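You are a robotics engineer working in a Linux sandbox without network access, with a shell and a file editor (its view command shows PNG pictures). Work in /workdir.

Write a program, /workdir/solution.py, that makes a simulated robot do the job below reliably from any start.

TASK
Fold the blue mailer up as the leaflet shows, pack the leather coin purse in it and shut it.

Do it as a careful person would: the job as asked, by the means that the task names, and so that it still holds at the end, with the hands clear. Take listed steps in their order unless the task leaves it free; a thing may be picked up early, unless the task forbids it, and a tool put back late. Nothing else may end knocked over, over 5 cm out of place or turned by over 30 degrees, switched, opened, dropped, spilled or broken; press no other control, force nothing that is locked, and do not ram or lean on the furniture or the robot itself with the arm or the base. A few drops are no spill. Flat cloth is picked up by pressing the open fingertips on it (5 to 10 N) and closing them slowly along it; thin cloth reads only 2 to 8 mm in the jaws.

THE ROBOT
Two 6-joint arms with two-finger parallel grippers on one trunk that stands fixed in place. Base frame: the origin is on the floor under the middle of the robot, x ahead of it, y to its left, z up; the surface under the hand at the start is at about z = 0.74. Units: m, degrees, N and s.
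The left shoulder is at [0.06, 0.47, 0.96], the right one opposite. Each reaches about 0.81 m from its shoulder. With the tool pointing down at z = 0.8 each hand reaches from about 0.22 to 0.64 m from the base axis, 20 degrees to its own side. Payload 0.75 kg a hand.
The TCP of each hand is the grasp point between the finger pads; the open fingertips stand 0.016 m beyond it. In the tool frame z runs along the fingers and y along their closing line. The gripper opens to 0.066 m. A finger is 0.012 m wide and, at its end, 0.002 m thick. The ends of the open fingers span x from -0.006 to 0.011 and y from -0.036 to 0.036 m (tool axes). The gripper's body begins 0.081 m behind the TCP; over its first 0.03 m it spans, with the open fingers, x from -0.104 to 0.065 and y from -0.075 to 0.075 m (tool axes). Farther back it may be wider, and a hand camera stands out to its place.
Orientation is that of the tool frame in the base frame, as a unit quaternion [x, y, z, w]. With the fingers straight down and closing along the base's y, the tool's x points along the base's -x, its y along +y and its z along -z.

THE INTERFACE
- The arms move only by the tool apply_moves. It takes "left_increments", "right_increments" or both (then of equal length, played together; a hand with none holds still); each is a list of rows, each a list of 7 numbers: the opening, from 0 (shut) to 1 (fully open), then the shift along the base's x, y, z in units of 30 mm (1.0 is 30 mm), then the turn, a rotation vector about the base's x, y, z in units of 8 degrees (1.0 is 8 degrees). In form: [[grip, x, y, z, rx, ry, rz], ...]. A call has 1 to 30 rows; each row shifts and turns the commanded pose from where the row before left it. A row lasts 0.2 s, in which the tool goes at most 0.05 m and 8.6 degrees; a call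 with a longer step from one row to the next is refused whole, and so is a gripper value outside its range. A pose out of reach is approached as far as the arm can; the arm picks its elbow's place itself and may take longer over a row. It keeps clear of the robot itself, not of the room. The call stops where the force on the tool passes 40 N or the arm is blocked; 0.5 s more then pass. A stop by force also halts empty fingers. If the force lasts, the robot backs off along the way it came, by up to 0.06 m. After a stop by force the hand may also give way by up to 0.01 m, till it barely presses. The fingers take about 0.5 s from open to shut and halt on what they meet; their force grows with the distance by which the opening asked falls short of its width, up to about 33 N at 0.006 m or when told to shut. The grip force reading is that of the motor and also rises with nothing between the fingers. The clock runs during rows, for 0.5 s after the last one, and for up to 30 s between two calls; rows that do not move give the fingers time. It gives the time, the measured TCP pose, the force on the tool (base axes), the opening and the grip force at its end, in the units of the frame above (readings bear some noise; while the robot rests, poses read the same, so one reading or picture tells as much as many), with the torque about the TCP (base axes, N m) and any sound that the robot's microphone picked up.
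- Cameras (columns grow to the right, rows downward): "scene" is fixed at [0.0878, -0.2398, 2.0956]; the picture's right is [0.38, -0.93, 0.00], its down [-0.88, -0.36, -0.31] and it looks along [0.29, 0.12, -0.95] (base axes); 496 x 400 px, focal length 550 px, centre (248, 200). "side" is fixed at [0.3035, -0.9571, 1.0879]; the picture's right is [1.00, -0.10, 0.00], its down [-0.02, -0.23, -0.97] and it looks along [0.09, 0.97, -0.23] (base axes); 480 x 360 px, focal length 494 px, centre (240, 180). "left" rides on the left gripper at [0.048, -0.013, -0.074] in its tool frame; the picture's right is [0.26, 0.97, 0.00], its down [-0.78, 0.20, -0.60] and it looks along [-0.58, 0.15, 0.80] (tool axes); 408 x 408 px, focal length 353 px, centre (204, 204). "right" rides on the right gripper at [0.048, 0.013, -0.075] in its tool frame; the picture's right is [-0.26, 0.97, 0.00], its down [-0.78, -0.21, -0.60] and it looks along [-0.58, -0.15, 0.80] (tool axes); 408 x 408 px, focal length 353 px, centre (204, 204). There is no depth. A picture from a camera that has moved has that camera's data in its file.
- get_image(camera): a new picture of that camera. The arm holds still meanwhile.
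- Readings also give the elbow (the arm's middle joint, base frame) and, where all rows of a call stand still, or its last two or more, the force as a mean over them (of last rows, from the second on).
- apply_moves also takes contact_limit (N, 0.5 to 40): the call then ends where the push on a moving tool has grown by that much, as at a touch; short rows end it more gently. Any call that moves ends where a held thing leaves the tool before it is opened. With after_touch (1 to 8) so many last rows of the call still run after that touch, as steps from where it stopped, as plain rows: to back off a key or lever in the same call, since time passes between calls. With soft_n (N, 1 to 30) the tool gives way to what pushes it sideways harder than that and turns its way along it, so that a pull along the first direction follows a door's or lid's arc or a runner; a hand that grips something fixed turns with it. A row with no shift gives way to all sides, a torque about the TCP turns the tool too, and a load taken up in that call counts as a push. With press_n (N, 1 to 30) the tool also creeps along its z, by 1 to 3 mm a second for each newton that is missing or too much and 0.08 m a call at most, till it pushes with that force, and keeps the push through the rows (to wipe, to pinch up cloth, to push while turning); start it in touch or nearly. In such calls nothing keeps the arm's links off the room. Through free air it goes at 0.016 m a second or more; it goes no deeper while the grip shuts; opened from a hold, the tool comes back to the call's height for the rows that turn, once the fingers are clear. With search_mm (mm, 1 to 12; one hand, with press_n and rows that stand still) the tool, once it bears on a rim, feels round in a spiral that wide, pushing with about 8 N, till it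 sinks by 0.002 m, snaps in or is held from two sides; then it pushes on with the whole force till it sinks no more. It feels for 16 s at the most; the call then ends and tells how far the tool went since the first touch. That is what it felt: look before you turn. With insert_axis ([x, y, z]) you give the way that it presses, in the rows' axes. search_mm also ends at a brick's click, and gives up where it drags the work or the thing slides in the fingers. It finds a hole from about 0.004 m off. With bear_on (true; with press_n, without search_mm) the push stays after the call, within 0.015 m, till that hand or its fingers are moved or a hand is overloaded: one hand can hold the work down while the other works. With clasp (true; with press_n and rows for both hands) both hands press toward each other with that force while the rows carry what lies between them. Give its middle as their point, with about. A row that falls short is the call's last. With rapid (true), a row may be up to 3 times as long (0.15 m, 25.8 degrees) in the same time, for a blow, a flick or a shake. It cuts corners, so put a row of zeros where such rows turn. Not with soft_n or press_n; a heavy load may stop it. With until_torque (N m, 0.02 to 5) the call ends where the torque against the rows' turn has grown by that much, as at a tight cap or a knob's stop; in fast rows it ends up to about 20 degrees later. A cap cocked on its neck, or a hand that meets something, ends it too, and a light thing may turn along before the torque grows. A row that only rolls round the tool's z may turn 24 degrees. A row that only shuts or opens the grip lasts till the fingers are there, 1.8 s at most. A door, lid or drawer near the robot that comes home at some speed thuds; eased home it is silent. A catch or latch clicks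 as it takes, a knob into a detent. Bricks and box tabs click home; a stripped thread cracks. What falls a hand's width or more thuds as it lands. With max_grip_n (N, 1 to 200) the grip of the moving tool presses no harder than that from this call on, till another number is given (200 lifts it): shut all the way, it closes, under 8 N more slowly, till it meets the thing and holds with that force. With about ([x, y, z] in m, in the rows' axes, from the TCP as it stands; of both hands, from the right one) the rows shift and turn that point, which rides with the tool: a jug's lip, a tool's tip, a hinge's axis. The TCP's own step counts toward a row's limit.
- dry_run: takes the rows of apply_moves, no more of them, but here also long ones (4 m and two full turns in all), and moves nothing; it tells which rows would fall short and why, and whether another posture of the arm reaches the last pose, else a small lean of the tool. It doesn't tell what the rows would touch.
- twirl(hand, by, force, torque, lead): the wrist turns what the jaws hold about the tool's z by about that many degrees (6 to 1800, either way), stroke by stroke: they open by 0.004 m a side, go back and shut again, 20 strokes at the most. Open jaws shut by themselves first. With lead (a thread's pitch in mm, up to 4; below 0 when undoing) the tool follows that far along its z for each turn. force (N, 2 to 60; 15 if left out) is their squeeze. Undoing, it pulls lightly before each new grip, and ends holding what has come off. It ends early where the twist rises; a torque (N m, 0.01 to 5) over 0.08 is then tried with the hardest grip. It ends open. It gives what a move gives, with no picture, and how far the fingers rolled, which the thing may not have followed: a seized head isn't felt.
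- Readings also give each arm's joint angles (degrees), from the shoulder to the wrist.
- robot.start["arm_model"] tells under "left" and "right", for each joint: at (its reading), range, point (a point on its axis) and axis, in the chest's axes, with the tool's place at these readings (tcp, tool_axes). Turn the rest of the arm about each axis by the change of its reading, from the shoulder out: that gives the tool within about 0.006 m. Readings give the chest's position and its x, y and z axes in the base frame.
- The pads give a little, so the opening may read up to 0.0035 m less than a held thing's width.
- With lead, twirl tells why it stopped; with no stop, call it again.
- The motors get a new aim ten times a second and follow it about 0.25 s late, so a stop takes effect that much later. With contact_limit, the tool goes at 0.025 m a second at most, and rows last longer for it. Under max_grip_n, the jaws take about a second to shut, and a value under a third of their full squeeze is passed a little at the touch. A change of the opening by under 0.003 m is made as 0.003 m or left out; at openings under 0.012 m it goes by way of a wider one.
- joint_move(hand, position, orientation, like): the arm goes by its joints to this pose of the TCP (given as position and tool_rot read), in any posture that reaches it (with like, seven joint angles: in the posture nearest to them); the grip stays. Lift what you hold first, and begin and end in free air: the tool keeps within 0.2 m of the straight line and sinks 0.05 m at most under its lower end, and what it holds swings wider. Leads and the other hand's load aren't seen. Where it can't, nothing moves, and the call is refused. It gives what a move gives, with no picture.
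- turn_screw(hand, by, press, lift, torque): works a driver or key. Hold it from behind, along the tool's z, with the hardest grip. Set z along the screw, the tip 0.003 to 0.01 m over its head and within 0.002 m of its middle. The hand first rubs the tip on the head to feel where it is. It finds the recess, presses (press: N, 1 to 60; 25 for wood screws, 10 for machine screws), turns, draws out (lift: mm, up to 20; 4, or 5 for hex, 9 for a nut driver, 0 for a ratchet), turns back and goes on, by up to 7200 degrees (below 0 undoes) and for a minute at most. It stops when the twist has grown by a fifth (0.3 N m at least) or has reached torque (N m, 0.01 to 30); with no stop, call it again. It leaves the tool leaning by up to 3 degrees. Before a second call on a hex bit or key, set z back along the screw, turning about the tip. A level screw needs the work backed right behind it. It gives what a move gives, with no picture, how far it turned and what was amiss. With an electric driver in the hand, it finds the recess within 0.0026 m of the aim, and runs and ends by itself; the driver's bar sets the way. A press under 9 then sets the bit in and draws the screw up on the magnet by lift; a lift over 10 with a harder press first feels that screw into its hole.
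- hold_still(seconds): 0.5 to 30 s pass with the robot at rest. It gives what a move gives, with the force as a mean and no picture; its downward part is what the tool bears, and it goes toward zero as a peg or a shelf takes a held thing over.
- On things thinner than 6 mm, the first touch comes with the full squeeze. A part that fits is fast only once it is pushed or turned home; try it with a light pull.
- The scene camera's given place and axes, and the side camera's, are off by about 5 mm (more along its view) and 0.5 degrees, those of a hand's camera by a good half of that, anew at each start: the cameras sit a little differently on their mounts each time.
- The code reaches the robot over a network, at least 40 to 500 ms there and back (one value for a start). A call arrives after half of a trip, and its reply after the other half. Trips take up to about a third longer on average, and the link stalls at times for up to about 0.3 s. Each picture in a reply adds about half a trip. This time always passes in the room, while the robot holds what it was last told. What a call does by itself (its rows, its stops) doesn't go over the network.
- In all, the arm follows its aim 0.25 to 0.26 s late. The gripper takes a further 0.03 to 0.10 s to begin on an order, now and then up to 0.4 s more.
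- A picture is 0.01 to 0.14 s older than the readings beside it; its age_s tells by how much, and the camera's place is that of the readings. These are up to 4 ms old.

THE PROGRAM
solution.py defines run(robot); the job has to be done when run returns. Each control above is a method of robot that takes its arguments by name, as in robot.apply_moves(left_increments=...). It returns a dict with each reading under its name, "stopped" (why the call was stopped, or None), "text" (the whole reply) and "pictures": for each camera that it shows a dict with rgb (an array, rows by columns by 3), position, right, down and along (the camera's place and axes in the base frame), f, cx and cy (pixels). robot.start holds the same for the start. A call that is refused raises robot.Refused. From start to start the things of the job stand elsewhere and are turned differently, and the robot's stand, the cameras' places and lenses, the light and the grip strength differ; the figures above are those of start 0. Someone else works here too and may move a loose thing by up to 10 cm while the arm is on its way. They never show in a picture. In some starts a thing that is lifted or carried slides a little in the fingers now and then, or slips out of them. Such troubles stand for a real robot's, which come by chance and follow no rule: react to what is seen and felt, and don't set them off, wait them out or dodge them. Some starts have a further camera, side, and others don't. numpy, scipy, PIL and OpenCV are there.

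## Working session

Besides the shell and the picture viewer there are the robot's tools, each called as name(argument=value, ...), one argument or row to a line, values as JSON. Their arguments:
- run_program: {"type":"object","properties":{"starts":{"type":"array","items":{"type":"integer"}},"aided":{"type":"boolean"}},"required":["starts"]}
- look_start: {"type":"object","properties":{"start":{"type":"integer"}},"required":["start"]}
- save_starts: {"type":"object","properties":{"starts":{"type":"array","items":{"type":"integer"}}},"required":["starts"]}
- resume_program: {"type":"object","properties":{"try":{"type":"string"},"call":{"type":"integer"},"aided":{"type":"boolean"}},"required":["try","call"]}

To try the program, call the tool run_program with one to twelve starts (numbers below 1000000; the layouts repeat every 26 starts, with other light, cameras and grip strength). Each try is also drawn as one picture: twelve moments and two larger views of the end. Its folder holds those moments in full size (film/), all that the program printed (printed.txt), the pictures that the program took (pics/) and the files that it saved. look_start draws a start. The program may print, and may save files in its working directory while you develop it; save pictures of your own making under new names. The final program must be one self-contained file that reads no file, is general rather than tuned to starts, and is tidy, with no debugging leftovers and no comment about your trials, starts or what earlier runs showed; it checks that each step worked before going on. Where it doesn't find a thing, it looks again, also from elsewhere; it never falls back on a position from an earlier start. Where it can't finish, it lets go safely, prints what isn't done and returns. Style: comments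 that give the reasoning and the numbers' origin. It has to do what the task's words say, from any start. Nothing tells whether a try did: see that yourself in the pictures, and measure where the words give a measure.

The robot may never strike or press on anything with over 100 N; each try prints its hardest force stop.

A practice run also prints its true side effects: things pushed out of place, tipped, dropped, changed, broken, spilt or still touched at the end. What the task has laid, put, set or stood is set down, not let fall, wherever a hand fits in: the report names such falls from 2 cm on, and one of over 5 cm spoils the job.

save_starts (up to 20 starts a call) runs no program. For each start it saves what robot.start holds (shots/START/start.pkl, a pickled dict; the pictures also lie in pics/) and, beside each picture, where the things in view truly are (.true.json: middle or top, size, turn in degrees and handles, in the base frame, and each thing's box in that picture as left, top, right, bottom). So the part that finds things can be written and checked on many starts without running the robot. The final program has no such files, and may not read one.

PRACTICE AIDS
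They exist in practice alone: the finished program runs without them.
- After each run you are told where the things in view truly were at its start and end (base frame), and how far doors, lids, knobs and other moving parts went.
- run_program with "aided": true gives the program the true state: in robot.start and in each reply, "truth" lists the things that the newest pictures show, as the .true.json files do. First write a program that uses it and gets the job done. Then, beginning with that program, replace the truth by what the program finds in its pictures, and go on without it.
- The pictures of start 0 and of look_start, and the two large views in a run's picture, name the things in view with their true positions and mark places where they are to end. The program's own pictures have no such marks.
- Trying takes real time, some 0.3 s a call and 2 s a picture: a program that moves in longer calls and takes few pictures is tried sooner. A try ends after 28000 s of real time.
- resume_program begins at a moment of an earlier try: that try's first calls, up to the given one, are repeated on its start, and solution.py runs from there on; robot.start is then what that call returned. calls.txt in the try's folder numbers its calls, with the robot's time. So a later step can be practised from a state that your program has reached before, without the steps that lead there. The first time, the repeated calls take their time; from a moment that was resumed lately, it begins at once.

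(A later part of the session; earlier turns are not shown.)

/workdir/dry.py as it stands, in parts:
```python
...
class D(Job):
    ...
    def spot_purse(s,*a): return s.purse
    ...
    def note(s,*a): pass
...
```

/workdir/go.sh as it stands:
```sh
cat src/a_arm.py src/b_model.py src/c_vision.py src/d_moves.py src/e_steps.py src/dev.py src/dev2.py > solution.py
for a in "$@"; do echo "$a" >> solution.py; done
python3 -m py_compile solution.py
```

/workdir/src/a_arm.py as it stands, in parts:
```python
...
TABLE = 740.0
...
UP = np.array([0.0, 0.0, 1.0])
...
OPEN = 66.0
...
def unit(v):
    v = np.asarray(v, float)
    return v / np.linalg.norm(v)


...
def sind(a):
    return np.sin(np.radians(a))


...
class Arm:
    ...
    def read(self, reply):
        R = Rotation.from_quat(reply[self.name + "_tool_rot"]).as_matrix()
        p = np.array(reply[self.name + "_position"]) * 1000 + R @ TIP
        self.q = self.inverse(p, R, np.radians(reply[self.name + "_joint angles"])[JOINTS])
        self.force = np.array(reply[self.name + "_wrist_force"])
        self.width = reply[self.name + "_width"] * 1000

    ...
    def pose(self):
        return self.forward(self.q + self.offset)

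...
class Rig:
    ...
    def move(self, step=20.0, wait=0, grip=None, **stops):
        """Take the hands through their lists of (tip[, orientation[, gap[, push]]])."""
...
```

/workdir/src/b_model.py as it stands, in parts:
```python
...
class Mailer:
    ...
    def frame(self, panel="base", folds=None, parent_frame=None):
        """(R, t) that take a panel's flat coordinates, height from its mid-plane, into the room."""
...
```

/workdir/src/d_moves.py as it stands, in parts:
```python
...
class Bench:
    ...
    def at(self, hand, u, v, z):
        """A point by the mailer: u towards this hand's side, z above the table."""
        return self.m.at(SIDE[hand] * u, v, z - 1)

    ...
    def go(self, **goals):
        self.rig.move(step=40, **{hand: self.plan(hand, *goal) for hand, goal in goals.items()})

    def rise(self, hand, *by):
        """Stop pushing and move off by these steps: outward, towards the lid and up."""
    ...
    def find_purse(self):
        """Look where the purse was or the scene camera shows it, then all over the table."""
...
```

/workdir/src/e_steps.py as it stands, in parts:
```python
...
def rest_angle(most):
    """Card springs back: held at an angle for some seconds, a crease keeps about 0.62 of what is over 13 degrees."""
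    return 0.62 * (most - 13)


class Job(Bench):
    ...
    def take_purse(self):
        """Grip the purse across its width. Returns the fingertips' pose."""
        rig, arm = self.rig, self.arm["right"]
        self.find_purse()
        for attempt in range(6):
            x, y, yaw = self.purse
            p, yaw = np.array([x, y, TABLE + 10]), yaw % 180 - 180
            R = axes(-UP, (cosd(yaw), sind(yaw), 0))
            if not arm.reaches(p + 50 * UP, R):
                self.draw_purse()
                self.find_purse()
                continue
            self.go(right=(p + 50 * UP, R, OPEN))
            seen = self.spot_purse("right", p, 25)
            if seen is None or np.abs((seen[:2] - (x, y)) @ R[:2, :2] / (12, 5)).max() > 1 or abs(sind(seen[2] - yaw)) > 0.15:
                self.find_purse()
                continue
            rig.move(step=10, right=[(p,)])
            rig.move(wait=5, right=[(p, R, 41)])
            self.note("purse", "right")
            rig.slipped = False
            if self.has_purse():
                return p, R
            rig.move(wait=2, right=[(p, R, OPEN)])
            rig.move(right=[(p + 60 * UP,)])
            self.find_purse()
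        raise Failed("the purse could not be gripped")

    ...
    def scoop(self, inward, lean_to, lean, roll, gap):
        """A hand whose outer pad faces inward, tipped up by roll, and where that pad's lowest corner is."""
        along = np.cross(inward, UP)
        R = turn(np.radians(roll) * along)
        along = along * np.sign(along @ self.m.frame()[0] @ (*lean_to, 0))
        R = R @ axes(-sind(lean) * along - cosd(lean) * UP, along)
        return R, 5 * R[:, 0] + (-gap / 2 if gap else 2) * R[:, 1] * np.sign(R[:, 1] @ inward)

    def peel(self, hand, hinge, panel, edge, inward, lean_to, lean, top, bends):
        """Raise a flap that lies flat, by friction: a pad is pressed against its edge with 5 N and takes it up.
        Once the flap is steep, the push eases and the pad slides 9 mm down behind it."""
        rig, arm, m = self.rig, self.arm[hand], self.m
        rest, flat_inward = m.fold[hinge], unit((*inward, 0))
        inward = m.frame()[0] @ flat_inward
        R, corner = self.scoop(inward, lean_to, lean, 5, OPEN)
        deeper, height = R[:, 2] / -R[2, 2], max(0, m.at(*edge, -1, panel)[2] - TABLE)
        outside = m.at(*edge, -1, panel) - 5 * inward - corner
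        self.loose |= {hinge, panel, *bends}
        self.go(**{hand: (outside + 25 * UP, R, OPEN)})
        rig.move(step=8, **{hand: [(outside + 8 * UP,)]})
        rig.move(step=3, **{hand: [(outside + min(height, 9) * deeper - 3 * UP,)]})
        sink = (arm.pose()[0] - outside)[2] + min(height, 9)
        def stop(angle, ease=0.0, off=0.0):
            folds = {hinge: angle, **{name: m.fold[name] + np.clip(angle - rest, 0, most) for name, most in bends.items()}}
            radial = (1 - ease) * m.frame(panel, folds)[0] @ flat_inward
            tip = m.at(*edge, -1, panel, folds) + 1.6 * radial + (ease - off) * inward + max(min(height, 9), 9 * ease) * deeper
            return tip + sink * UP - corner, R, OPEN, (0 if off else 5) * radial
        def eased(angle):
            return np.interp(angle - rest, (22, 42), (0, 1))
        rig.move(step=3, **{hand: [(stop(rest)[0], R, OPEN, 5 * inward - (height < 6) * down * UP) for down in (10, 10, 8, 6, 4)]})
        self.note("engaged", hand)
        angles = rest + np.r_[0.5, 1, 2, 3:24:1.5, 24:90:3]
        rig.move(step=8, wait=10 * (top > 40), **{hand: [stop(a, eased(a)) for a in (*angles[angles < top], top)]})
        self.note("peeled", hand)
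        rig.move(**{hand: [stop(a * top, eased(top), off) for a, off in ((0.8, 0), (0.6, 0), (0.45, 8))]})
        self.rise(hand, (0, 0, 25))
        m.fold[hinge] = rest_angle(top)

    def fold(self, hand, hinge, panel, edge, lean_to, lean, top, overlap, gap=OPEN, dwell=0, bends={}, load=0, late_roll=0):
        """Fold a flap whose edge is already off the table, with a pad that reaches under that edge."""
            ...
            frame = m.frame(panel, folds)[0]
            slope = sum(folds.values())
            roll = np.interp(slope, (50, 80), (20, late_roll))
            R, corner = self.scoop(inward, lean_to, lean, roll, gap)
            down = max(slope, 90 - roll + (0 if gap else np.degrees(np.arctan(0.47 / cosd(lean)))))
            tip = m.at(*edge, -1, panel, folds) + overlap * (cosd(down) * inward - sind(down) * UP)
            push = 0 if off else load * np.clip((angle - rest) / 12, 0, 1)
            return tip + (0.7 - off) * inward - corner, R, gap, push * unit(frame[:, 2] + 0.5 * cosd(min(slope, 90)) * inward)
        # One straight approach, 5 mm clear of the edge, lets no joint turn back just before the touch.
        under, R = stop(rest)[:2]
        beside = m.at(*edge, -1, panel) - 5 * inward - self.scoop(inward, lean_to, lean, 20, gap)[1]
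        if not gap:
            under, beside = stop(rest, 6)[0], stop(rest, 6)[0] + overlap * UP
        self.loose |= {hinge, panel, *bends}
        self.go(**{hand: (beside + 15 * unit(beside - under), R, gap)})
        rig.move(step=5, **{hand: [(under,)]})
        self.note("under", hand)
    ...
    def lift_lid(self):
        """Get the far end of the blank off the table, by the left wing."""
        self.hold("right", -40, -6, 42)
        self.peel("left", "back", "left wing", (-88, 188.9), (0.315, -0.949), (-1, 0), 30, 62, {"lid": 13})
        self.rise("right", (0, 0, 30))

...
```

```bash
cd /workdir && grep -n "def fold" -A36 runs/039*/solution.py | cut -d- -f2- | cut -c1-190; grep -n "self.fold(\|j.fold(" runs/039*/solution.py runs/04[0-3]*/solution.py | cut -c1-260 | sort -u -t: -k3 | head; sed -n 12,45p runs/039*/out.txt | cut -c1-170
```

```text
512:    def fold(self, hand, hinge, panel, edge, lean_to, lean, top, overlap, gap=OPEN, dwell=0, bends={}, load=0, late_roll=0):
        """Fold a flap whose edge is already off the table, with a pad that reaches under that edge."""
        rig, m = self.rig, self.m
        rest = m.fold[hinge]
        inward = -m.frame()[0] @ (*PANELS[hinge][2], 0)
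        overlap = min(overlap, m.at(*edge, -1, panel)[2] - TABLE - 1)
        def stop(angle, off=0.0):
            folds = {hinge: angle, **{name: m.fold[name] + np.clip(angle - rest, 0, most) for name, most in bends.items()}}
            frame = m.frame(panel, folds)[0]
            slope = sum(folds.values())
            roll = np.interp(slope, (50, 80), (20, late_roll))
            R, corner = self.scoop(inward, lean_to, lean, roll, gap)
            down = max(slope, 90 - roll + (0 if gap else np.degrees(np.arctan(0.47 / cosd(lean)))))
            tip = m.at(*edge, -1, panel, folds) + overlap * (cosd(down) * inward - sind(down) * UP)
            push = 0 if off else load * np.clip((angle - rest) / 12, 0, 1)
            return tip + (0.7 - off) * inward - corner, R, gap, push * unit(frame[:, 2] + 0.5 * cosd(min(slope, 90)) * inward)
        first, R = stop(rest, 7)[:2]
        self.go(**{hand: (first - (overlap + 20) * R[:, 2], R, gap)})
        rig.settle(**{hand: [(first - overlap * R[:, 2],)]})
        rig.move(step=5, **{hand: [(first,), stop(rest)]})
        self.note("under", hand)
        rig.move(step=12, **{hand: [stop(a) for a in np.arange(rest + 3, top, 4)] + [stop(top)]})
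        self.note("folded", hand)
        if dwell:
            rig.robot.hold_still(seconds=dwell)
            self.note("folded", hand)
        back = max(rest, 0.62 * (top - 13))
        rig.move(**{hand: [stop(a, 1) for a in np.linspace(top - 5, back, 5)] + [stop(back, 5)]})
        p, R = self.arm[hand].goal()
        rig.move(**{hand: [(p - (overlap + 25) * R[:, 2],)]})

    def touching(self, panel, folds, tip, away, R, gap=0.0):
        """The place nearest to tip, seen from the direction away, at which the fingers touch the panel."""
        # The fingers are a pyramid: 10 by 4 mm at their tips, with these slopes.
        faces = np.array([(0, 0, 1), (0, 0, -1), (1, 0, 0.22), (-1, 0, 0.42), (0, 1, 0.47), (0, -1, 0.47)])
        reach = np.array([0, 66, 5, 5, gap / 2 + 2, gap / 2 + 2])
        frame, origin = self.m.frame(panel, folds)
runs/039_start20/solution.py:582:                self.fold("left", "back", "left wing", (-83, 191.5), (-1, 0), 40, 70, 12, dwell=3, bends={"lid": 16})
runs/039_start20/solution.py:591:        self.fold("left", "back", "left wing", (-72, 191.5), (-1, 0), 40, 142, 26, gap=0, dwell=20, bends={"lid": 12}, late_roll=20)
runs/039_start20/solution.py:631:        self.fold("left", "front", "front", (-30, -98.6), (-1, 0), 15, 140, 9, gap=0, dwell=20, load=4, late_roll=15)
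runs/039_start20/solution.py:625:        self.fold("left", "front", "front", (-38, -98.6), (-1, 0), 15, 76, 9, gap=40, dwell=3, load=4, late_roll=12)
49 under l at [-79.1 163.5  25.4] err [0.1 7.3 8.7] F [10. 27. -6.] w66 back=7 | 350 11 -92.2 
50 folded l at [-79.6  45.8 131.1] err [-0.5  4.6  1.8] F [ 8. 13. -3.] w66 back=72 lid=11 | 350 11 -92.2 
51 folded l at [-79.6  45.8 131.1] err [-0.5  4.6  1.8] F [ 8. 13. -3.] w66 back=73 lid=10 | 350 11 -92.0 
53 rest  back=35 | 350 11 -92.1 
57 hold r at [118.1  -3.9   4.9] err [-0.9  4.1  3.9] F [ 1. -2. 31.] w0 back=34 | 348 7 -91.9 
62 under l at [-69.4 178.4  63.9] err [-1.2  3.4  7.5] F [13. 29. -6.] w0 back=35 | 348 7 -91.9 
64 folded l at [-66.4 -41.7  65.4] err [1.8 2.  2.9] F [0. 3. 6.] w0 back=35? LBE=-4 lid=13 RBE=-4 | 348 7 -91.9 
65 folded l at [-66.4 -41.7  65.4] err [1.8 2.  2.9] F [0. 3. 6.] w0 back=35? LBE=-9 lid=12 RBE=-9 | 348 7 -91.9 
71 ===== back back=84? box 347.0 5.7 -92.1
75 slid l at [-152.2   32.8    3.1] err [-1.6  0.2  2.1] F [ -5. -10.  16.] w0 back=81 | 395 1 -91.0 
75 slid r at [159.7  44.2   1.9] err [0.5 0.5 0.9] F [  7. -14.  13.] w0 back=81 | 395 1 -91.0 
78 ===== slid back=81? box 395.2 1.3 -90.9
83 hold r at [ 15.  -76.    2.3] err [-3.  -0.   1.3] F [ 2. -3. 22.] w0 back=81 | 396 3 -91.0 
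87 pinched l at [-66.8  63.8 102.1] err [-0.8 -4.  -4.4] F [ -6. -11.   4.] w2 back=84 lid=-2 | 395 3 -91.0 
88 tipped l at [-67.  -22.3 158.7] err [-1.   5.5  0.3] F [  2.  10. -10.] w2 back=74 front=42 lid=4 | 361 3 -88.5 42
93 creased  back=79? front=19 | 392 3 -90.6 
94 ===== creased back=79? front=19 box 392.0 3.4 -90.6
97 hold r at [19.6 -7.6  2.1] err [-0.4  3.4  1.1] F [-6. -1. 22.] w0 back=79 front=19 | 393 4 -90.8 
103 under l at [-34.  -76.2  13.7] err [-0.8 -1.9 -1.2] F [-10.  -6.   4.] w40 back=79 front=19 | 393 4 -90.8 
104 folded l at [-32.4 -41.   44. ] err [0.7 0.8 0.3] F [-11. -13.   2.] w40 back=79 front=78 | 393 3 -90.8 
105 folded l at [-32.4 -41.   44. ] err [0.7 0.8 0.3] F [-11. -13.   2.] w40 back=79 front=80 | 393 3 -90.8 
108 rest  back=79 front=43 | 387 -3 -91.0 
112 hold r at [113.2   9.    4.6] err [-1.8  4.   3.6] F [ 3. -4. 31.] w0 back=78 front=43 | 389 -2 -90.7 
117 under l at [-24.2 -88.7  28.1] err [0.9 0.4 3.9] F [-11.  -6.   4.] w0 back=78 front=43 | 389 -2 -90.7 
118 folded l at [-26.7 -22.   31.1] err [-1.5  2.   3.9] F [-11. -10.   7.] w0 back=78 front=138 RFE=-2 | 389 -2 -90.8 
119 folded l at [-26.7 -22.   31.1] err [-1.5  2.   3.9] F [-11. -10.   7.] w0 back=78 front=141 LFE=-7 RFE=-7 | 390 -2 -91.0 
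125 ===== front back=78? front=84? box 387.8 -5.2 -91.7
128 hold r at [113.    0.5   4.8] err [-2.   0.5  3.8] F [ 4. -5. 30.] w0 back=78 front=84 | 389 -4 -91.6 
130 ear l at [-60.  -27.1  31.7] err [-1.4  1.7  3.5] F [-14.  -9.   2.] w0 back=78 front=104 LFE=9 | 406 -8 -98.6 
131 ear l at [-60.  -27.1  31.7] err [-1.4  1.7  3.5] F [-14.  -9.   2.] w0 back=78 front=104 LFE=9 | 406 -7 -98.6 
133 rest  back=78? front=84 LFE=10 | 406 -7 -98.6 
137 ear l at [-56.1  40.8  32.8] err [-0.3  3.   3.5] F [-13. -11.   3.] w0 back=70 front=84 LBE=150 LFE=10 | 406 -7 -98.8 
138 ear l at [-56.1  40.8  32.8] err [-0.3  3.   3.5] F [-13. -11.   3.] w0 back=70 front=84 LBE=152 LFE=10 | 406 -7 -98.8 
140 rest  back=70? front=84 LBE=90 LFE=10 | 406 -7 -98.8 
```

```bash
cd /workdir && python3 - <<'E'
s=open('src/e_steps.py').read()
a=s.index('    def peel(self'); b=s.index('    def fold(self')
s=s[:a]+'''    def peel(self, hand, hinge, panel, edge, inward, lean_to, lean, top, bends):
        """Raise a flap that lies low, by friction: a pad is pressed against its edge with 5 N and takes it up.
        Once the flap is steep it rests against the pad by itself, and the push eases off."""
        rig, arm, m = self.rig, self.arm[hand], self.m
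        rest, flat_inward = m.fold[hinge], unit((*inward, 0))
        inward = m.frame()[0] @ flat_inward
        R, corner = self.scoop(inward, lean_to, lean, 5, OPEN)
        height = m.at(*edge, -1, panel)[2] - TABLE
        outside = m.at(*edge, -1, panel) - 5 * inward - corner
        self.loose |= {hinge, panel, *bends}
        self.go(**{hand: (outside + 25 * UP, R, OPEN)})
        rig.move(step=8, **{hand: [(outside + 8 * UP,)]})
        # The table tells how low the fingertip really is.
        rig.move(step=3, **{hand: [(outside - min(height + 3, 12) * UP,)]})
        sink = (arm.pose()[0] - outside)[2] * UP
        def stop(angle, load, off=0.0):
            folds = {hinge: angle, **{name: m.fold[name] + np.clip(angle - rest, 0, most) for name, most in bends.items()}}
            radial = m.frame(panel, folds)[0] @ flat_inward
            return m.at(*edge, -1, panel, folds) + 1.6 * radial - off * inward + sink - corner, R, OPEN, load * radial
        def load(angle):
            return np.interp(angle, (24, 44), (5, 0))
        rig.move(step=3, **{hand: [(stop(rest, 0)[0], R, OPEN, 5 * inward - (height < 6) * down * UP) for down in (10, 10, 8, 6, 4)]})
        self.note("engaged", hand)
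        angles = rest + np.r_[0.5, 1, 2, 3:24:1.5, 24:90:3]
        rig.move(step=8, wait=10 * (top > 40), **{hand: [stop(a, load(a)) for a in (*angles[angles < top], top)]})
        self.note("peeled", hand)
        rig.move(**{hand: [stop(0.8 * top, load(top)), stop(0.6 * top, load(top)), stop(0.45 * top, 0, 8)]})
        self.rise(hand, (0, 0, 25))
        m.fold[hinge] = rest_angle(top) - 3

'''+s[b:]
a=s.index('        # One straight approach, 5 mm'); b=s.index('        self.note("under", hand)\n        rig.move(step=12')
s=s[:a]+'''        first, R = stop(rest, 7)[:2]
        self.loose |= {hinge, panel, *bends}
        self.go(**{hand: (first - (overlap + 20) * R[:, 2], R, gap)})
        rig.move(step=5, **{hand: [(first,), stop(rest)]})
'''+s[b:]
s=s.replace('''        self.peel("left", "back", "left wing", (-88, 188.9), (0.315, -0.949), (-1, 0), 30, 62, {"lid": 13})
''','''        # The first lift only leaves room under the edge for a safer hold in the second.
        for top in (24, 62)[int(self.m.at(-88, 188.9, -1, "left wing")[2] > TABLE + 7):]:
            self.peel("left", "back", "left wing", (-88, 188.9), (0.315, -0.949), (-1, 0), 30, top, {"lid": 13})
''')
a=s.index('            seen = self.spot_purse("right", p, 25)'); b=s.index('            rig.move(wait=5, right=[(p, R, 41)])')
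s=s[:a]+'''            # A last look from right above: the purse may have been moved meanwhile.
            seen = self.spot_purse("right", p, 30)
            if seen is None or np.linalg.norm(seen[:2] - p[:2]) > 15 or abs(sind(seen[2] - yaw)) > 0.15:
                self.find_purse()
                continue
            p += R[:, 1] * ((seen[:2] - p[:2]) @ R[:2, 1])
            rig.move(step=10, right=[(p + 35 * UP,), (p,)])
'''+s[b:]
open('src/e_steps.py','w').write(s)
E
sh go.sh
```

```text
(no output)
```

run_program(
  starts=[8,3,21,12],
  aided=true,
)

```text
start 8: the program ran to its end; ended at 802 s after 384 calls; force stops 3, the hardest at 40 N; side effects: none; picture: runs/060_start8/film.png
truly, at the start (base frame, m): blue mailer middle [0.266, 0.067, 0.741], turned -118.0 degrees; leather coin purse middle [0.379, -0.189, 0.752], turned 18.0 degrees; blue mailer inside top [0.269, 0.065, 0.742], turned -118.0 degrees; blue mailer left back ear middle [0.38, 0.127, 0.741], turned to 0.0 degrees (shut 90.0, open 0.0); blue mailer left wall top middle [0.33, 0.189, 0.741], turned to -0.0 degrees (shut 90.0, open 0.0); blue mailer left inner wall middle [0.342, 0.212, 0.741], turned to 0.0 degrees (shut 90.0, open 0.0); blue mailer left outer wall middle [0.317, 0.165, 0.741], turned to -0.0 degrees (shut 90.0, open 0.0); blue mailer left lid wing middle [0.443, 0.081, 0.741], turned to 0.0 degrees (shut 90.0, open 0.0); blue mailer left front ear middle [0.25, 0.195, 0.741], turned to -0.0 degrees (shut 90.0, open 0.0); blue mailer back wall middle [0.332, 0.032, 0.741], turned to -0.0 degrees (shut 90.0, open 0.0); blue mailer lid middle [0.398, -0.002, 0.741], turned to -0.0 degrees (shut 90.0, open 0.0); blue mailer front wall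 middle [0.2, 0.101, 0.741], turned to 0.0 degrees (shut 90.0, open 0.0); blue mailer right lid wing middle [0.355, -0.086, 0.741], turned to 0.0 degrees (shut 90.0, open 0.0); blue mailer tuck flap middle [0.46, -0.035, 0.741], turned to -0.0 degrees (shut 90.0, open 0.0); blue mailer right back ear middle [0.282, -0.061, 0.741], turned to 0.0 degrees (shut 90.0, open 0.0); mailer leaflet middle [0.638, -0.001, 0.873], turned -79.0 degrees
truly, at the end (base frame, m): blue mailer middle [0.375, -0.003, 0.741], turned -91.0 degrees; leather coin purse middle [0.494, -0.343, 0.752], turned 90.0 degrees; blue mailer inside top [0.379, -0.003, 0.742], turned -91.0 degrees; blue mailer right lid wing middle [0.441, -0.098, 0.839], turned to 0.0 degrees (shut 90.0, open 0.0); blue mailer right inner wall middle [0.373, -0.166, 0.742], turned to 0.0 degrees (shut 90.0, open 0.0); blue mailer left wall top middle [0.376, 0.113, 0.782], turned to 40.9 degrees (shut 90.0, open 0.0); blue mailer left lid wing middle [0.443, 0.091, 0.839], turned to 0.1 degrees (shut 90.0, open 0.0); blue mailer left inner wall middle [0.376, 0.092, 0.794], turned to 61.6 degrees (shut 90.0, open 0.0); blue mailer right wall top middle [0.373, -0.141, 0.742], turned to -0.1 degrees (shut 90.0, open 0.0); blue mailer left outer wall middle [0.376, 0.099, 0.76], turned to 52.4 degrees (shut 90.0, open 0.0); blue mailer right outer wall middle [0.374, -0.114, 0.741], turned to 0.3 degrees (shut 90.0, open 0.0); blue mailer right front ear middle [0.343, -0.088, 0.765], turned to 86.0 degrees (shut 90.0, open 0.0); blue mailer left front ear middle [0.345, 0.084, 0.765], turned to 83.9 degrees (shut 90.0, open 0.0); blue mailer right back ear middle [0.407, -0.088, 0.767], turned to 88.8 degrees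 (shut 90.0, open 0.0); blue mailer left back ear middle [0.409, 0.081, 0.767], turned to 88.3 degrees (shut 90.0, open 0.0); blue mailer tuck flap middle [0.454, -0.004, 0.907], turned to -0.9 degrees (shut 90.0, open 0.0)
truly, parts that move: blue mailer left back ear turns from 90 (shut) to 0 (open) degrees: 0 at the start, -13.7 to 148.3 on the way, 88.3 at the end; blue mailer left wall top turns from 90 (shut) to 0 (open) degrees: -0 at the start, -0.1 to 76.6 on the way, 40.9 at the end; blue mailer left inner wall turns from 90 (shut) to 0 (open) degrees: 0 at the start, -0.9 to 110 on the way, 61.6 at the end; blue mailer left outer wall turns from 90 (shut) to 0 (open) degrees: -0 at the start, -0 to 91.4 on the way, 52.4 at the end; blue mailer left lid wing turns from 90 (shut) to 0 (open) degrees: 0 at the start, 0 to 4.8 on the way, 0.1 at the end; blue mailer left front ear turns from 90 (shut) to 0 (open) degrees: -0 at the start, -12.1 to 142 on the way, 83.9 at the end; blue mailer back wall turns from 90 (shut) to 0 (open) degrees: -0 at the start, -0 to 91 on the way, 80.8 at the end; blue mailer lid turns from 90 (shut) to 0 (open) degrees: -0 at the start, -1.3 to 14.9 on the way, -0.5 at the end
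While getting the left wall rolled and locked: the move was stopped in row 2 (left hand): the force on the tool passed its limit at 40 N (the readings are from after the stop); the commanded pose is now the measured one
While getting the left wall rolled and locked: the move was stopped in row 2 (left hand): the force on the tool passed its limit at 40 N (the readings are from after the stop); the commanded pose is now the measured one
While getting the left wall rolled and locked: the move was stopped in row 4 (left hand): the force on the tool passed its limit at 40 N (the readings are from after the stop); the commanded pose is now the measured one

start 3: the program ran to its end; ended at 786 s after 382 calls; force stops 2, the hardest at 40 N; side effects: none; picture: runs/060_start3/film.png
truly, at the start (base frame, m): blue mailer middle [0.441, 0.15, 0.741], turned -82.0 degrees; leather coin purse middle [0.605, -0.085, 0.752], turned -3.0 degrees; blue mailer inside top [0.445, 0.151, 0.742], turned -82.0 degrees; blue mailer left front ear middle [0.353, 0.245, 0.741], turned to -0.0 degrees (shut 90.0, open 0.0); blue mailer left outer wall middle [0.425, 0.26, 0.741], turned to -0.0 degrees (shut 90.0, open 0.0); blue mailer front wall middle [0.368, 0.14, 0.741], turned to 0.0 degrees (shut 90.0, open 0.0); blue mailer left wall top middle [0.421, 0.287, 0.741], turned to -0.0 degrees (shut 90.0, open 0.0); blue mailer left inner wall middle [0.418, 0.312, 0.741], turned to 0.0 degrees (shut 90.0, open 0.0); blue mailer left back ear middle [0.499, 0.266, 0.741], turned to 0.0 degrees (shut 90.0, open 0.0); blue mailer back wall middle [0.516, 0.161, 0.741], turned to -0.0 degrees (shut 90.0, open 0.0); blue mailer right front ear middle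 [0.384, 0.035, 0.741], turned to -0.0 degrees (shut 90.0, open 0.0); blue mailer right outer wall middle [0.458, 0.041, 0.741], turned to -0.0 degrees (shut 90.0, open 0.0); blue mailer left lid wing middle [0.576, 0.266, 0.741], turned to 0.0 degrees (shut 90.0, open 0.0); blue mailer right wall top middle [0.462, 0.014, 0.741], turned to 0.0 degrees (shut 90.0, open 0.0); blue mailer lid middle [0.589, 0.172, 0.741], turned to -0.0 degrees (shut 90.0, open 0.0); blue mailer right back ear middle [0.53, 0.056, 0.741], turned to 0.0 degrees (shut 90.0, open 0.0)
truly, at the end (base frame, m): blue mailer middle [0.417, -0.008, 0.741], turned -92.0 degrees; leather coin purse middle [0.498, -0.349, 0.752], turned -91.0 degrees; blue mailer inside top [0.421, -0.008, 0.742], turned -92.0 degrees; blue mailer right lid wing middle [0.484, -0.104, 0.839], turned to 0.0 degrees (shut 90.0, open 0.0); blue mailer right inner wall middle [0.413, -0.171, 0.742], turned to 0.0 degrees (shut 90.0, open 0.0); blue mailer left wall top middle [0.42, 0.108, 0.782], turned to 38.9 degrees (shut 90.0, open 0.0); blue mailer left lid wing middle [0.489, 0.085, 0.839], turned to 0.3 degrees (shut 90.0, open 0.0); blue mailer left inner wall middle [0.42, 0.087, 0.795], turned to 62.4 degrees (shut 90.0, open 0.0); blue mailer right wall top middle [0.414, -0.145, 0.742], turned to 0.4 degrees (shut 90.0, open 0.0); blue mailer left outer wall middle [0.42, 0.094, 0.76], turned to 52.6 degrees (shut 90.0, open 0.0); blue mailer right outer wall middle [0.414, -0.119, 0.741], turned to 0.4 degrees (shut 90.0, open 0.0); blue mailer right front ear middle [0.384, -0.092, 0.765], turned to 86.6 degrees (shut 90.0, open 0.0); blue mailer right back ear middle [0.448, -0.093, 0.767], turned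 to 88.6 degrees (shut 90.0, open 0.0); blue mailer left front ear middle [0.388, 0.077, 0.765], turned to 89.4 degrees (shut 90.0, open 0.0); blue mailer left back ear middle [0.453, 0.076, 0.767], turned to 87.7 degrees (shut 90.0, open 0.0); blue mailer tuck flap middle [0.498, -0.01, 0.906], turned to 0.2 degrees (shut 90.0, open 0.0)
truly, parts that move: blue mailer left front ear turns from 90 (shut) to 0 (open) degrees: -0 at the start, -9.6 to 150.2 on the way, 89.4 at the end; blue mailer left outer wall turns from 90 (shut) to 0 (open) degrees: -0 at the start, -0 to 91.4 on the way, 52.6 at the end; blue mailer front wall turns from 90 (shut) to 0 (open) degrees: 0 at the start, 0 to 142.9 on the way, 85.5 at the end; blue mailer left wall top turns from 90 (shut) to 0 (open) degrees: -0 at the start, -0.1 to 71.3 on the way, 38.9 at the end; blue mailer left inner wall turns from 90 (shut) to 0 (open) degrees: 0 at the start, -2.6 to 111 on the way, 62.4 at the end; blue mailer left back ear turns from 90 (shut) to 0 (open) degrees: 0 at the start, -10 to 147.5 on the way, 87.7 at the end; blue mailer back wall turns from 90 (shut) to 0 (open) degrees: -0 at the start, -0 to 89 on the way, 80 at the end; blue mailer right front ear turns from 90 (shut) to 0 (open) degrees: -0 at the start, -9.6 to 146.1 on the way, 86.6 at the end
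While getting the left wall rolled and locked: the move was stopped in row 2 (left hand): the force on the tool passed its limit at 40 N (the readings are from after the stop); the commanded pose is now the measured one
While getting the left wall rolled and locked: the move was stopped in row 2 (left hand): the force on the tool passed its limit at 40 N (the readings are from after the stop); the commanded pose is now the measured one

start 21: the program ran to its end; ended at 862 s after 389 calls; force stops 2, the hardest at 40 N; side effects: none; picture: runs/060_start21/film.png
truly, at the start (base frame, m): blue mailer middle [0.407, 0.065, 0.741], turned -110.0 degrees; leather coin purse middle [0.43, -0.26, 0.752], turned -58.0 degrees; blue mailer inside top [0.411, 0.064, 0.742], turned -110.0 degrees; blue mailer front wall middle [0.336, 0.091, 0.741], turned to 0.0 degrees (shut 90.0, open 0.0); blue mailer left front ear middle [0.374, 0.19, 0.741], turned to -0.0 degrees (shut 90.0, open 0.0); blue mailer right front ear middle [0.302, -0.01, 0.741], turned to -0.0 degrees (shut 90.0, open 0.0); blue mailer left outer wall middle [0.444, 0.17, 0.741], turned to -0.0 degrees (shut 90.0, open 0.0); blue mailer right outer wall middle [0.369, -0.039, 0.741], turned to -0.0 degrees (shut 90.0, open 0.0); blue mailer left wall top middle [0.453, 0.195, 0.741], turned to -0.0 degrees (shut 90.0, open 0.0); blue mailer back wall middle [0.477, 0.04, 0.741], turned to -0.0 degrees (shut 90.0, open 0.0); blue mailer right inner wall middle [0.351, -0.088, 0.741], turned to 0.0 degrees (shut 90.0, open 0.0); blue mailer right wall top middle [0.36, -0.064, 0.741], turned to -0.0 degrees (shut 90.0, open 0.0); blue mailer left inner wall middle [0.462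, 0.219, 0.741], turned to 0.0 degrees (shut 90.0, open 0.0); blue mailer left back ear middle [0.512, 0.14, 0.741], turned to 0.0 degrees (shut 90.0, open 0.0); blue mailer right back ear middle [0.44, -0.059, 0.741], turned to 0.0 degrees (shut 90.0, open 0.0); blue mailer right lid wing middle [0.516, -0.074, 0.741], turned to 0.0 degrees (shut 90.0, open 0.0)
truly, at the end (base frame, m): blue mailer middle [0.405, 0.002, 0.741], turned -90.0 degrees; leather coin purse middle [0.501, -0.337, 0.752], turned -90.0 degrees; blue mailer inside top [0.409, 0.002, 0.742], turned -90.0 degrees; blue mailer right inner wall middle [0.404, -0.162, 0.742], turned to 1.1 degrees (shut 90.0, open 0.0); blue mailer left wall top middle [0.405, 0.118, 0.782], turned to 29.9 degrees (shut 90.0, open 0.0); blue mailer right lid wing middle [0.475, -0.093, 0.838], turned to 0.0 degrees (shut 90.0, open 0.0); blue mailer left inner wall middle [0.405, 0.098, 0.795], turned to 71.0 degrees (shut 90.0, open 0.0); blue mailer left lid wing middle [0.476, 0.096, 0.838], turned to 0.8 degrees (shut 90.0, open 0.0); blue mailer right wall top middle [0.404, -0.136, 0.741], turned to 1.1 degrees (shut 90.0, open 0.0); blue mailer left outer wall middle [0.405, 0.104, 0.76], turned to 52.5 degrees (shut 90.0, open 0.0); blue mailer right front ear middle [0.372, -0.089, 0.765], turned to 71.7 degrees (shut 90.0, open 0.0); blue mailer right outer wall middle [0.404, -0.109, 0.741], turned to 0.1 degrees (shut 90.0, open 0.0); blue mailer right back ear middle [0.438, -0.083, 0.767], turned to 89.8 degrees (shut 90.0, open 0.0); blue mailer left front ear middle [0.375, 0.088, 0.765], turned to 84.5 degrees (shut 90.0, open 0.0); blue mailer left back ear middle [0.439, 0.086, 0.767], turned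 to 90.7 degrees (shut 90.0, open 0.0); blue mailer tuck flap middle [0.49, 0.001, 0.905], turned to -0.0 degrees (shut 90.0, open 0.0)
truly, parts that move: blue mailer front wall turns from 90 (shut) to 0 (open) degrees: 0 at the start, 0 to 145.3 on the way, 87 at the end; blue mailer left front ear turns from 90 (shut) to 0 (open) degrees: -0 at the start, -14.7 to 147.8 on the way, 84.5 at the end; blue mailer right front ear turns from 90 (shut) to 0 (open) degrees: -0 at the start, -14.7 to 144.6 on the way, 71.7 at the end; blue mailer left outer wall turns from 90 (shut) to 0 (open) degrees: -0 at the start, -0 to 91.5 on the way, 52.5 at the end; blue mailer right outer wall turns from 90 (shut) to 0 (open) degrees: -0 at the start, -0.1 to 5.3 on the way, 0.1 at the end; blue mailer left wall top turns from 90 (shut) to 0 (open) degrees: -0 at the start, -0.1 to 58.3 on the way, 29.9 at the end; blue mailer back wall turns from 90 (shut) to 0 (open) degrees: -0 at the start, -0 to 89.1 on the way, 78.8 at the end; blue mailer right inner wall turns from 90 (shut) to 0 (open) degrees: 0 at the start, 0 to 1.8 on the way, 1.1 at the end
While getting the left wall rolled and locked: the move was stopped in row 2 (left hand): the force on the tool passed its limit at 40 N (the readings are from after the stop); the commanded pose is now the measured one
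While getting the left wall rolled and locked: the move was stopped in row 2 (left hand): the force on the tool passed its limit at 40 N (the readings are from after the stop); the commanded pose is now the measured one

start 12: the program ran to its end; ended at 862 s after 413 calls; force stops 2, the hardest at 40 N; side effects: none; picture: runs/060_start12/film.png
truly, at the start (base frame, m): blue mailer middle [0.422, 0.101, 0.741], turned -62.0 degrees; leather coin purse middle [0.433, -0.148, 0.752], turned -172.0 degrees; blue mailer inside top [0.425, 0.103, 0.742], turned -62.0 degrees; blue mailer left wall top middle [0.357, 0.223, 0.741], turned to -0.0 degrees (shut 90.0, open 0.0); blue mailer left outer wall middle [0.37, 0.199, 0.741], turned to -0.0 degrees (shut 90.0, open 0.0); blue mailer left inner wall middle [0.345, 0.245, 0.741], turned to 0.0 degrees (shut 90.0, open 0.0); blue mailer left back ear middle [0.437, 0.229, 0.741], turned to 0.0 degrees (shut 90.0, open 0.0); blue mailer left front ear middle [0.307, 0.16, 0.741], turned to -0.0 degrees (shut 90.0, open 0.0); blue mailer back wall middle [0.488, 0.136, 0.741], turned to -0.0 degrees (shut 90.0, open 0.0); blue mailer left lid wing middle [0.51, 0.255, 0.741], turned to 0.0 degrees (shut 90.0, open 0.0); blue mailer front wall middle [0.356, 0.066, 0.741], turned to 0.0 degrees (shut 90.0, open 0.0); blue mailer right front ear middle [0.406, -0.027, 0.741], turned to -0.0 degrees (shut 90.0, open 0.0); blue mailer lid middle [0.553, 0.171, 0.741], turned to -0.0 degrees (shut 90.0, open 0.0); blue mailer right outer wall middle [0.474, 0.003, 0.741], turned to -0.0 degrees (shut 90.0, open 0.0); blue mailer right wall top middle [0.486, -0.021, 0.741], turned to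 -0.0 degrees (shut 90.0, open 0.0); blue mailer right back ear middle [0.536, 0.042, 0.741], turned to 0.0 degrees (shut 90.0, open 0.0)
truly, at the end (base frame, m): blue mailer middle [0.427, -0.011, 0.741], turned -91.0 degrees; leather coin purse middle [0.502, -0.342, 0.752], turned -90.0 degrees; blue mailer inside top [0.431, -0.011, 0.742], turned -91.0 degrees; blue mailer right inner wall middle [0.425, -0.175, 0.742], turned to 0.1 degrees (shut 90.0, open 0.0); blue mailer right lid wing middle [0.495, -0.107, 0.839], turned to 0.0 degrees (shut 90.0, open 0.0); blue mailer left wall top middle [0.429, 0.104, 0.782], turned to 39.7 degrees (shut 90.0, open 0.0); blue mailer left lid wing middle [0.497, 0.082, 0.839], turned to 1.2 degrees (shut 90.0, open 0.0); blue mailer left inner wall middle [0.428, 0.083, 0.795], turned to 62.5 degrees (shut 90.0, open 0.0); blue mailer right wall top middle [0.426, -0.149, 0.742], turned to 0.5 degrees (shut 90.0, open 0.0); blue mailer left outer wall middle [0.429, 0.09, 0.76], turned to 52.5 degrees (shut 90.0, open 0.0); blue mailer right outer wall middle [0.426, -0.122, 0.741], turned to 0.6 degrees (shut 90.0, open 0.0); blue mailer right front ear middle [0.396, -0.097, 0.765], turned to 85.9 degrees (shut 90.0, open 0.0); blue mailer right back ear middle [0.46, -0.096, 0.767], turned to 90.1 degrees (shut 90.0, open 0.0); blue mailer left front ear middle [0.398, 0.075, 0.765], turned to 84.3 degrees (shut 90.0, open 0.0); blue mailer left back ear middle [0.462, 0.073, 0.767], turned to 87.0 degrees (shut 90.0, open 0.0); blue mailer tuck flap middle [0.508, -0.013, 0.906], turned to -0.0 degrees (shut 90.0, open 0.0)
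truly, parts that move: blue mailer left wall top turns from 90 (shut) to 0 (open) degrees: -0 at the start, -0.7 to 72.4 on the way, 39.7 at the end; blue mailer left outer wall turns from 90 (shut) to 0 (open) degrees: -0 at the start, -0 to 91.3 on the way, 52.5 at the end; blue mailer left inner wall turns from 90 (shut) to 0 (open) degrees: 0 at the start, -0.6 to 110.7 on the way, 62.5 at the end; blue mailer left back ear turns from 90 (shut) to 0 (open) degrees: 0 at the start, -10.3 to 151.9 on the way, 87 at the end; blue mailer left front ear turns from 90 (shut) to 0 (open) degrees: -0 at the start, -13.7 to 145 on the way, 84.3 at the end; blue mailer back wall turns from 90 (shut) to 0 (open) degrees: -0 at the start, -0 to 89.7 on the way, 80.2 at the end; blue mailer left lid wing turns from 90 (shut) to 0 (open) degrees: 0 at the start, 0 to 4.5 on the way, 1.2 at the end; blue mailer front wall turns from 90 (shut) to 0 (open) degrees: 0 at the start, 0 to 144.9 on the way, 86.7 at the end
While getting the lid off the table: the mailer would not be moved
While getting the left wall rolled and locked: the move was stopped in row 2 (left hand): the force on the tool passed its limit at 40 N (the readings are from after the stop); the commanded pose is now the measured one
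While getting the left wall rolled and locked: the move was stopped in row 2 (left hand): the force on the tool passed its limit at 40 N (the readings are from after the stop); the commanded pose is now the measured one
```

```bash
cd /workdir; for r in 8 3 21 12; do echo == $r; grep "=====\|RESCUE\|MISHAP" runs/060_start$r/out.txt | cut -c1-60 | tr '\n' ';'; echo; done; sed -n '/===== 8/,$p' runs/060_start3/out.txt | cut -c1-200 | head -50
```

```text
== 8
57 ===== 0 the purse out of the way t=111;76 ===== 1 the lid off the table t=137;110 ===== 2 the back wall up t=198;127 ===== 3 the front wall creased t=249;159 ===== 4 the front wall half up t=327;179 ===== 5 the front wall up t=380;195 ===== 6 the left ears in t=424;234 ===== 7 the right ears in t=507;264 ===== 8 the left wall rolled and locked t=575;312 RESCUE;326 MISHAP the move was stopped in row 2 (left hand): the fo;336 RESCUE;350 MISHAP the move was stopped in row 2 (left hand): the fo;360 RESCUE;373 MISHAP the move was stopped in row 4 (left hand): the fo;383 RESCUE;
== 3
53 ===== 0 the purse out of the way t=90;86 ===== 1 the lid off the table t=145;120 ===== 2 the back wall up t=207;137 ===== 3 the front wall creased t=260;169 ===== 4 the front wall half up t=339;189 ===== 5 the front wall up t=393;205 RESCUE;205 ===== 6 the left ears in t=438;220 RESCUE;235 ===== 7 the right ears in t=504;250 RESCUE;265 ===== 8 the left wall rolled and locked t=571;303 RESCUE;331 RESCUE;346 MISHAP the move was stopped in row 2 (left hand): the fo;356 RESCUE;371 MISHAP the move was stopped in row 2 (left hand): the fo;381 RESCUE;
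== 21
53 ===== 0 the purse out of the way t=109;73 ===== 1 the lid off the table t=138;107 ===== 2 the back wall up t=206;124 ===== 3 the front wall creased t=263;156 ===== 4 the front wall half up t=346;176 ===== 5 the front wall up t=403;192 ===== 6 the left ears in t=451;207 RESCUE;222 ===== 7 the right ears in t=524;237 RESCUE;252 ===== 8 the left wall rolled and locked t=596;294 RESCUE;300 RESCUE;325 RESCUE;340 MISHAP the move was stopped in row 2 (left hand): the fo;350 RESCUE;378 MISHAP the move was stopped in row 2 (left hand): the fo;388 RESCUE;
== 12
53 ===== 0 the purse out of the way t=95;72 ===== 1 the lid off the table t=124;108 MISHAP the mailer would not be moved ;138 ===== 2 the back wall up t=242;155 ===== 3 the front wall creased t=293;187 ===== 4 the front wall half up t=372;207 ===== 5 the front wall up t=428;223 RESCUE;223 ===== 6 the left ears in t=473;238 RESCUE;253 ===== 7 the right ears in t=542;268 RESCUE;283 ===== 8 the left wall rolled and locked t=610;309 RESCUE;334 RESCUE;377 MISHAP the move was stopped in row 2 (left hand): the fo;402 MISHAP the move was stopped in row 2 (left hand): the fo;412 RESCUE;
265 ===== 8 the left wall rolled and locked t=571
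269 hold r at [ 30.8 -50.5  29.4] err [-0.2  0.7  0.4] F [ 2. -1. 15.] w1.8 back=80 front=90 LBE=88 LFE=89 RBE=89 RFE=87 | 410 0 -89.5 
271 look [-0.2  0.8  0. ] RBE+4 | back=80 front=90 LBE=88 LFE=89 RBE=89 RFE=87 0.2s
271 edge 2 
275 engaged l at [-154.3  -23.     1.5] err [-3.3 -0.  -0.2] F [-18.  -9.  13.] w66.0 back=80 front=89 LBE=88 LFE=89 RBE=89 RFE=87 | 410 0 -89.4 
276 peeled l at [-119.3  -26.8   57.9] err [ 0.3 -3.8 -5.4] F [-11.  -9.   1.] w65.8 back=80 front=90 LBE=88 LFE=89 LT=6 RBE=89 RFE=87 | 410 0 -89.5 
281 look [-0.3  1.1  0. ] LT-4 LI+6 RBE+4 | back=80 front=89 LBE=88 LFE=89 LT=6? RBE=89 RFE=87 0.6s
281 edge 7 
283 under l at [-162.1  -18.     8.6] err [-1.9 -0.  -1. ] F [-9. -8.  6.] w50.0 back=80 front=89 LBE=88 LFE=89 LI=-3 LT=4 RBE=89 RFE=87 | 410 0 -89.4 
284 up l at [-48.  -16.9  69.1] err [ 0.5  1.1 -1.5] F [-8. -7.  2.] w49.8 back=80 front=90 LBE=88 LFE=89 LI=17 LT=7 RBE=89 RFE=87 | 411 -1 -90.1 
285 behind l at [-173.2  -16.3   55.7] err [-1.3  1.7 -1.2] F [2. 2. 5.] w45.8 back=80 front=89 LBE=88 LFE=89 LI=17 LT=7 RBE=89 RFE=87 | 411 -1 -90.1 
286 over l at [-67.9 -17.4  47.6] err [-0.7  0.6 -2.4] F [-8. -7.  5.] w45.8 back=80 front=89 LBE=88 LFE=89 LI=17 LT=7 RBE=89 RFE=87 | 411 -1 -90.1 
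287 down l at [-68.2 -16.8  40.4] err [-1.5  1.2 -2.1] F [-11. -10.   1.] w41.8 back=80 front=89 LBE=88 LFE=89 LI=17 LT=7 RBE=89 RFE=87 | 411 -1 -90.0 
288 down l at [-70.7 -18.   25.4] err [-0.5  0.  -2.1] F [-12.  -9.   2.] w32.8 back=80 front=89 LBE=88 LFE=89 LI=17 LT=7 RBE=89 RFE=87 | 411 -1 -90.0 
289 down l at [-74.1 -18.3  21.4] err [-0.4 -0.3 -2.1] F [-13. -10.   2.] w25.9 back=80 front=89 LBE=88 LFE=89 LI=17 LT=7 RBE=89 RFE=87 | 411 -1 -90.0 
290 low l at [-77.5 -14.7  13.4] err [-0.5 -0.7 -1.6] F [-14. -10.   2.] w20.8 back=80 front=89 LBE=88 LFE=89 LI=17 LT=7 RBE=89 RFE=87 | 411 -1 -90.0 
291 pinched l at [-82.2 -14.1  13.3] err [ 0.8 -0.1 -1.7] F [16. 10. -2.] w1.3 back=80 front=90 LBE=88 LFE=89 LI=17 LT=7 RBE=89 RFE=87 | 411 -1 -90.1 
292 light l at [-82.5 -14.1  13.4] err [ 0.5 -0.1 -1.6] F [16. 11. -2.] w2.0 back=80 front=90 LBE=88 LFE=89 LI=17 LT=7 RBE=89 RFE=87 | 411 -1 -90.1 
293 slid l at [-84.3 -14.7  -0.2] err [-1.3 -0.7 -4.2] F [11.  7. 17.] w2.6 back=80 front=92 LBE=88 LFE=86 LI=17 LT=7 RBE=89 RFE=87 | 411 -1 -90.3 
294 open l at [-84.2 -14.5   7.7] err [-1.2 -0.5  1.7] F [13. 10. -6.] w22.0 back=80 front=91 LBE=88 LFE=86 LI=17 LT=7 RBE=89 RFE=87 | 411 -1 -90.3 
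295 over l at [-82.8 -12.9  68.1] err [-0.3  1.1  2.1] F [-1. -2. -7.] w2.1 back=80 front=90 LBE=88 LFE=86 LI=17 LT=7 RBE=89 RFE=87 | 411 -1 -90.2 
296 pressed l at [-87.1 -14.6  40. ] err [-4.6 -0.6 -9. ] F [ 6.  5. 17.] w2.2 back=80 front=91 LBE=88 LFE=86 LI=17 LT=7 RBE=89 RFE=87 | 411 -1 -90.2 
297 off l at [-84.5 -12.   74.7] err [-2.   2.  -0.3] F [-3. -1. -6.] w2.1 back=80 front=91 LBE=88 LFE=80 LI=17 LT=7 RBE=89 RFE=87 | 411 -1 -90.2 
303 look [-0.7  1.1 -0.2] LFE+11 LT-31 LI+33 | back=80? front=86? LBE=88 LFE=80 LI=17 LT=7 RBE=89 RFE=87 1.3s
303 RESCUE
307 hold r at [ 29.7 -49.9  28.1] err [-1.3  1.3 -0.9] F [ 3. -3. 15.] w1.8 back=79 front=89 LBE=88 LFE=80 LI=17 LT=7? RBE=89 RFE=87 | 412 -1 -90.1 
309 look [-0.1  1.2 -0. ] LBE+3 | back=79 front=89 LBE=88 LFE=80 LI=17 LT=7? RBE=89 RFE=87 0.3s
309 edge 22 
311 under l at [-161.1  -17.5   12.4] err [-7.5  0.5 -3.9] F [-15. -11.   6.] w51.2 back=79 front=90 LBE=88 LFE=80 LI=7 RBE=89 RFE=87 | 412 -1 -90.1 
312 up l at [-47.9 -17.7  69.9] err [ 0.6  0.3 -0.6] F [-11. -10.   3.] w50.0 back=79 front=89 LBE=88 LFE=88 LI=44 LO=68 LT=45 RBE=89 RFE=87 | 412 -1 -90.2 
313 behind l at [-172.4  -19.2   55.5] err [-0.5 -1.2 -1.4] F [2. 3. 4.] w46.0 back=79 front=89 LBE=88 LFE=88 LI=22 LO=34 LT=23 RBE=89 RFE=87 | 412 -1 -90.3 
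314 over l at [-69.  -17.5  48.8] err [-1.7  0.5 -1.2] F [-9. -9.  5.] w46.0 back=79 front=89 LBE=91 LFE=90 LI=34 LO=90 LT=40 RBE=89 RFE=87 | 412 -1 -90.2 
315 down l at [-68.3 -17.2  43.1] err [-1.6  0.8  0.6] F [-10. -10.   4.] w42.0 back=80 front=89 LBE=91 LFE=92 LI=43 LO=91 LT=47 RBE=89 RFE=87 | 412 -1 -90.2 
316 down l at [-71.1 -15.5  29.7] err [-0.9  2.5  2.2] F [-14. -10.   6.] w32.8 back=80 front=89 LBE=94 LFE=96 LI=56 LO=91 LT=69 RBE=89 RFE=87 | 412 -1 -90.3 
317 down l at [-75.  -15.6  24. ] err [-1.3  2.4  0.5] F [-4. -3.  6.] w23.9 back=81 front=90 LBE=93 LFE=90 LI=81 LO=90 LT=67 RBE=89 RFE=87 | 413 -2 -90.7 
318 low l at [-76.7 -13.7  15.1] err [0.3 0.3 0.1] F [-14. -12.   5.] w20.2 back=81 front=90 LBE=90 LFE=89 LI=90 LO=89 LT=70 RBE=89 RFE=87 | 413 -2 -90.7 
319 pinched l at [-82.4 -12.8  14.8] err [ 0.6  1.2 -0.2] F [16. 12. -8.] w6.9 back=81 front=90 LBE=90 LFE=90 LI=111 LO=90 LT=69 RBE=89 RFE=87 | 413 -2 -90.9 
320 light l at [-82.5 -13.1  14.8] err [ 0.5  0.9 -0.2] F [16. 11. -8.] w6.9 back=82 front=90 LBE=90 LFE=90 LI=111 LO=90 LT=69 RBE=89 RFE=87 | 413 -2 -90.7 
321 slid l at [-82.8 -12.3  13.5] err [0.2 1.7 9.5] F [ 1. -0. 31.] w6.9 back=82 front=89 LBE=90 LFE=90 LI=109 LO=90 LT=71 RBE=89 RFE=87 | 413 -2 -90.7 
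322 open l at [-82.9 -12.4  13.4] err [0.1 1.6 7.4] F [13.  9. -3.] w22.1 back=82 front=90 LBE=89 LFE=89 LI=104 LO=89 LT=65 RBE=89 RFE=87 | 413 -1 -90.6 
323 over l at [-82.8 -12.1  68.2] err [-0.3  1.9  2.2] F [ 2.  2. -5.] w3.9 back=82 front=89 LBE=88 LFE=89 LI=62 LO=51 LT=39 RBE=89 RFE=87 | 413 -1 -90.6 
324 pressed l at [-84.5 -12.   48.3] err [-2.   2.  -0.7] F [ 6.  4. 21.] w4.0 back=82 front=89 LBE=89 LFE=89 LI=76 LO=47 LT=45 RBE=89 RFE=87 | 413 -1 -90.6 
325 off l at [-83.5 -11.5  75.8] err [-1.   2.5  0.8] F [-3. -3. -7.] w3.9 back=83 front=89 LBE=85 LFE=89 LI=62 LO=45 LT=39 RBE=89 RFE=87 | 413 -1 -90.6 
331 look [-0.7  0.8 -0.2] LFE-9 LBE+5 LT-4 | back=83? front=85? LBE=85 LFE=89 LI=62 LO=45 LT=39 RBE=89 RFE=87 1.8s
331 RESCUE
335 hold r at [ 29.8 -51.3  27.8] err [-1.2 -0.1 -1.2] F [ 2. -2. 14.] w1.8 back=82 front=89 LBE=85 LFE=89 LI=62 LO=45 LT=38? RBE=89 RFE=87 | 414 -1 -90.7 
337 look [-0.2  1.4  0. ]  | back=82 front=89 LBE=85 LFE=89 LI=62 LO=45 LT=38? RBE=89 RFE=87 0.3s
337 edge 65 
339 under l at [-53.  -17.7  59. ] err [ 0.7  0.3 -0.6] F [-11. -10.   4.] w49.8 back=82 front=89 LBE=87 LFE=89 LI=75 LO=47 LT=45 RBE=89 RFE=87 | 413 -1 -90.6 
340 up l at [-48.8 -18.5  69.1] err [-0.3 -0.5 -1.5] F [-10.  -9.   2.] w49.9 back=82 front=90 LBE=82 LFE=89 LI=64 LO=56 LT=39 RBE=89 RFE=87 | 413 -1 -90.6 
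```

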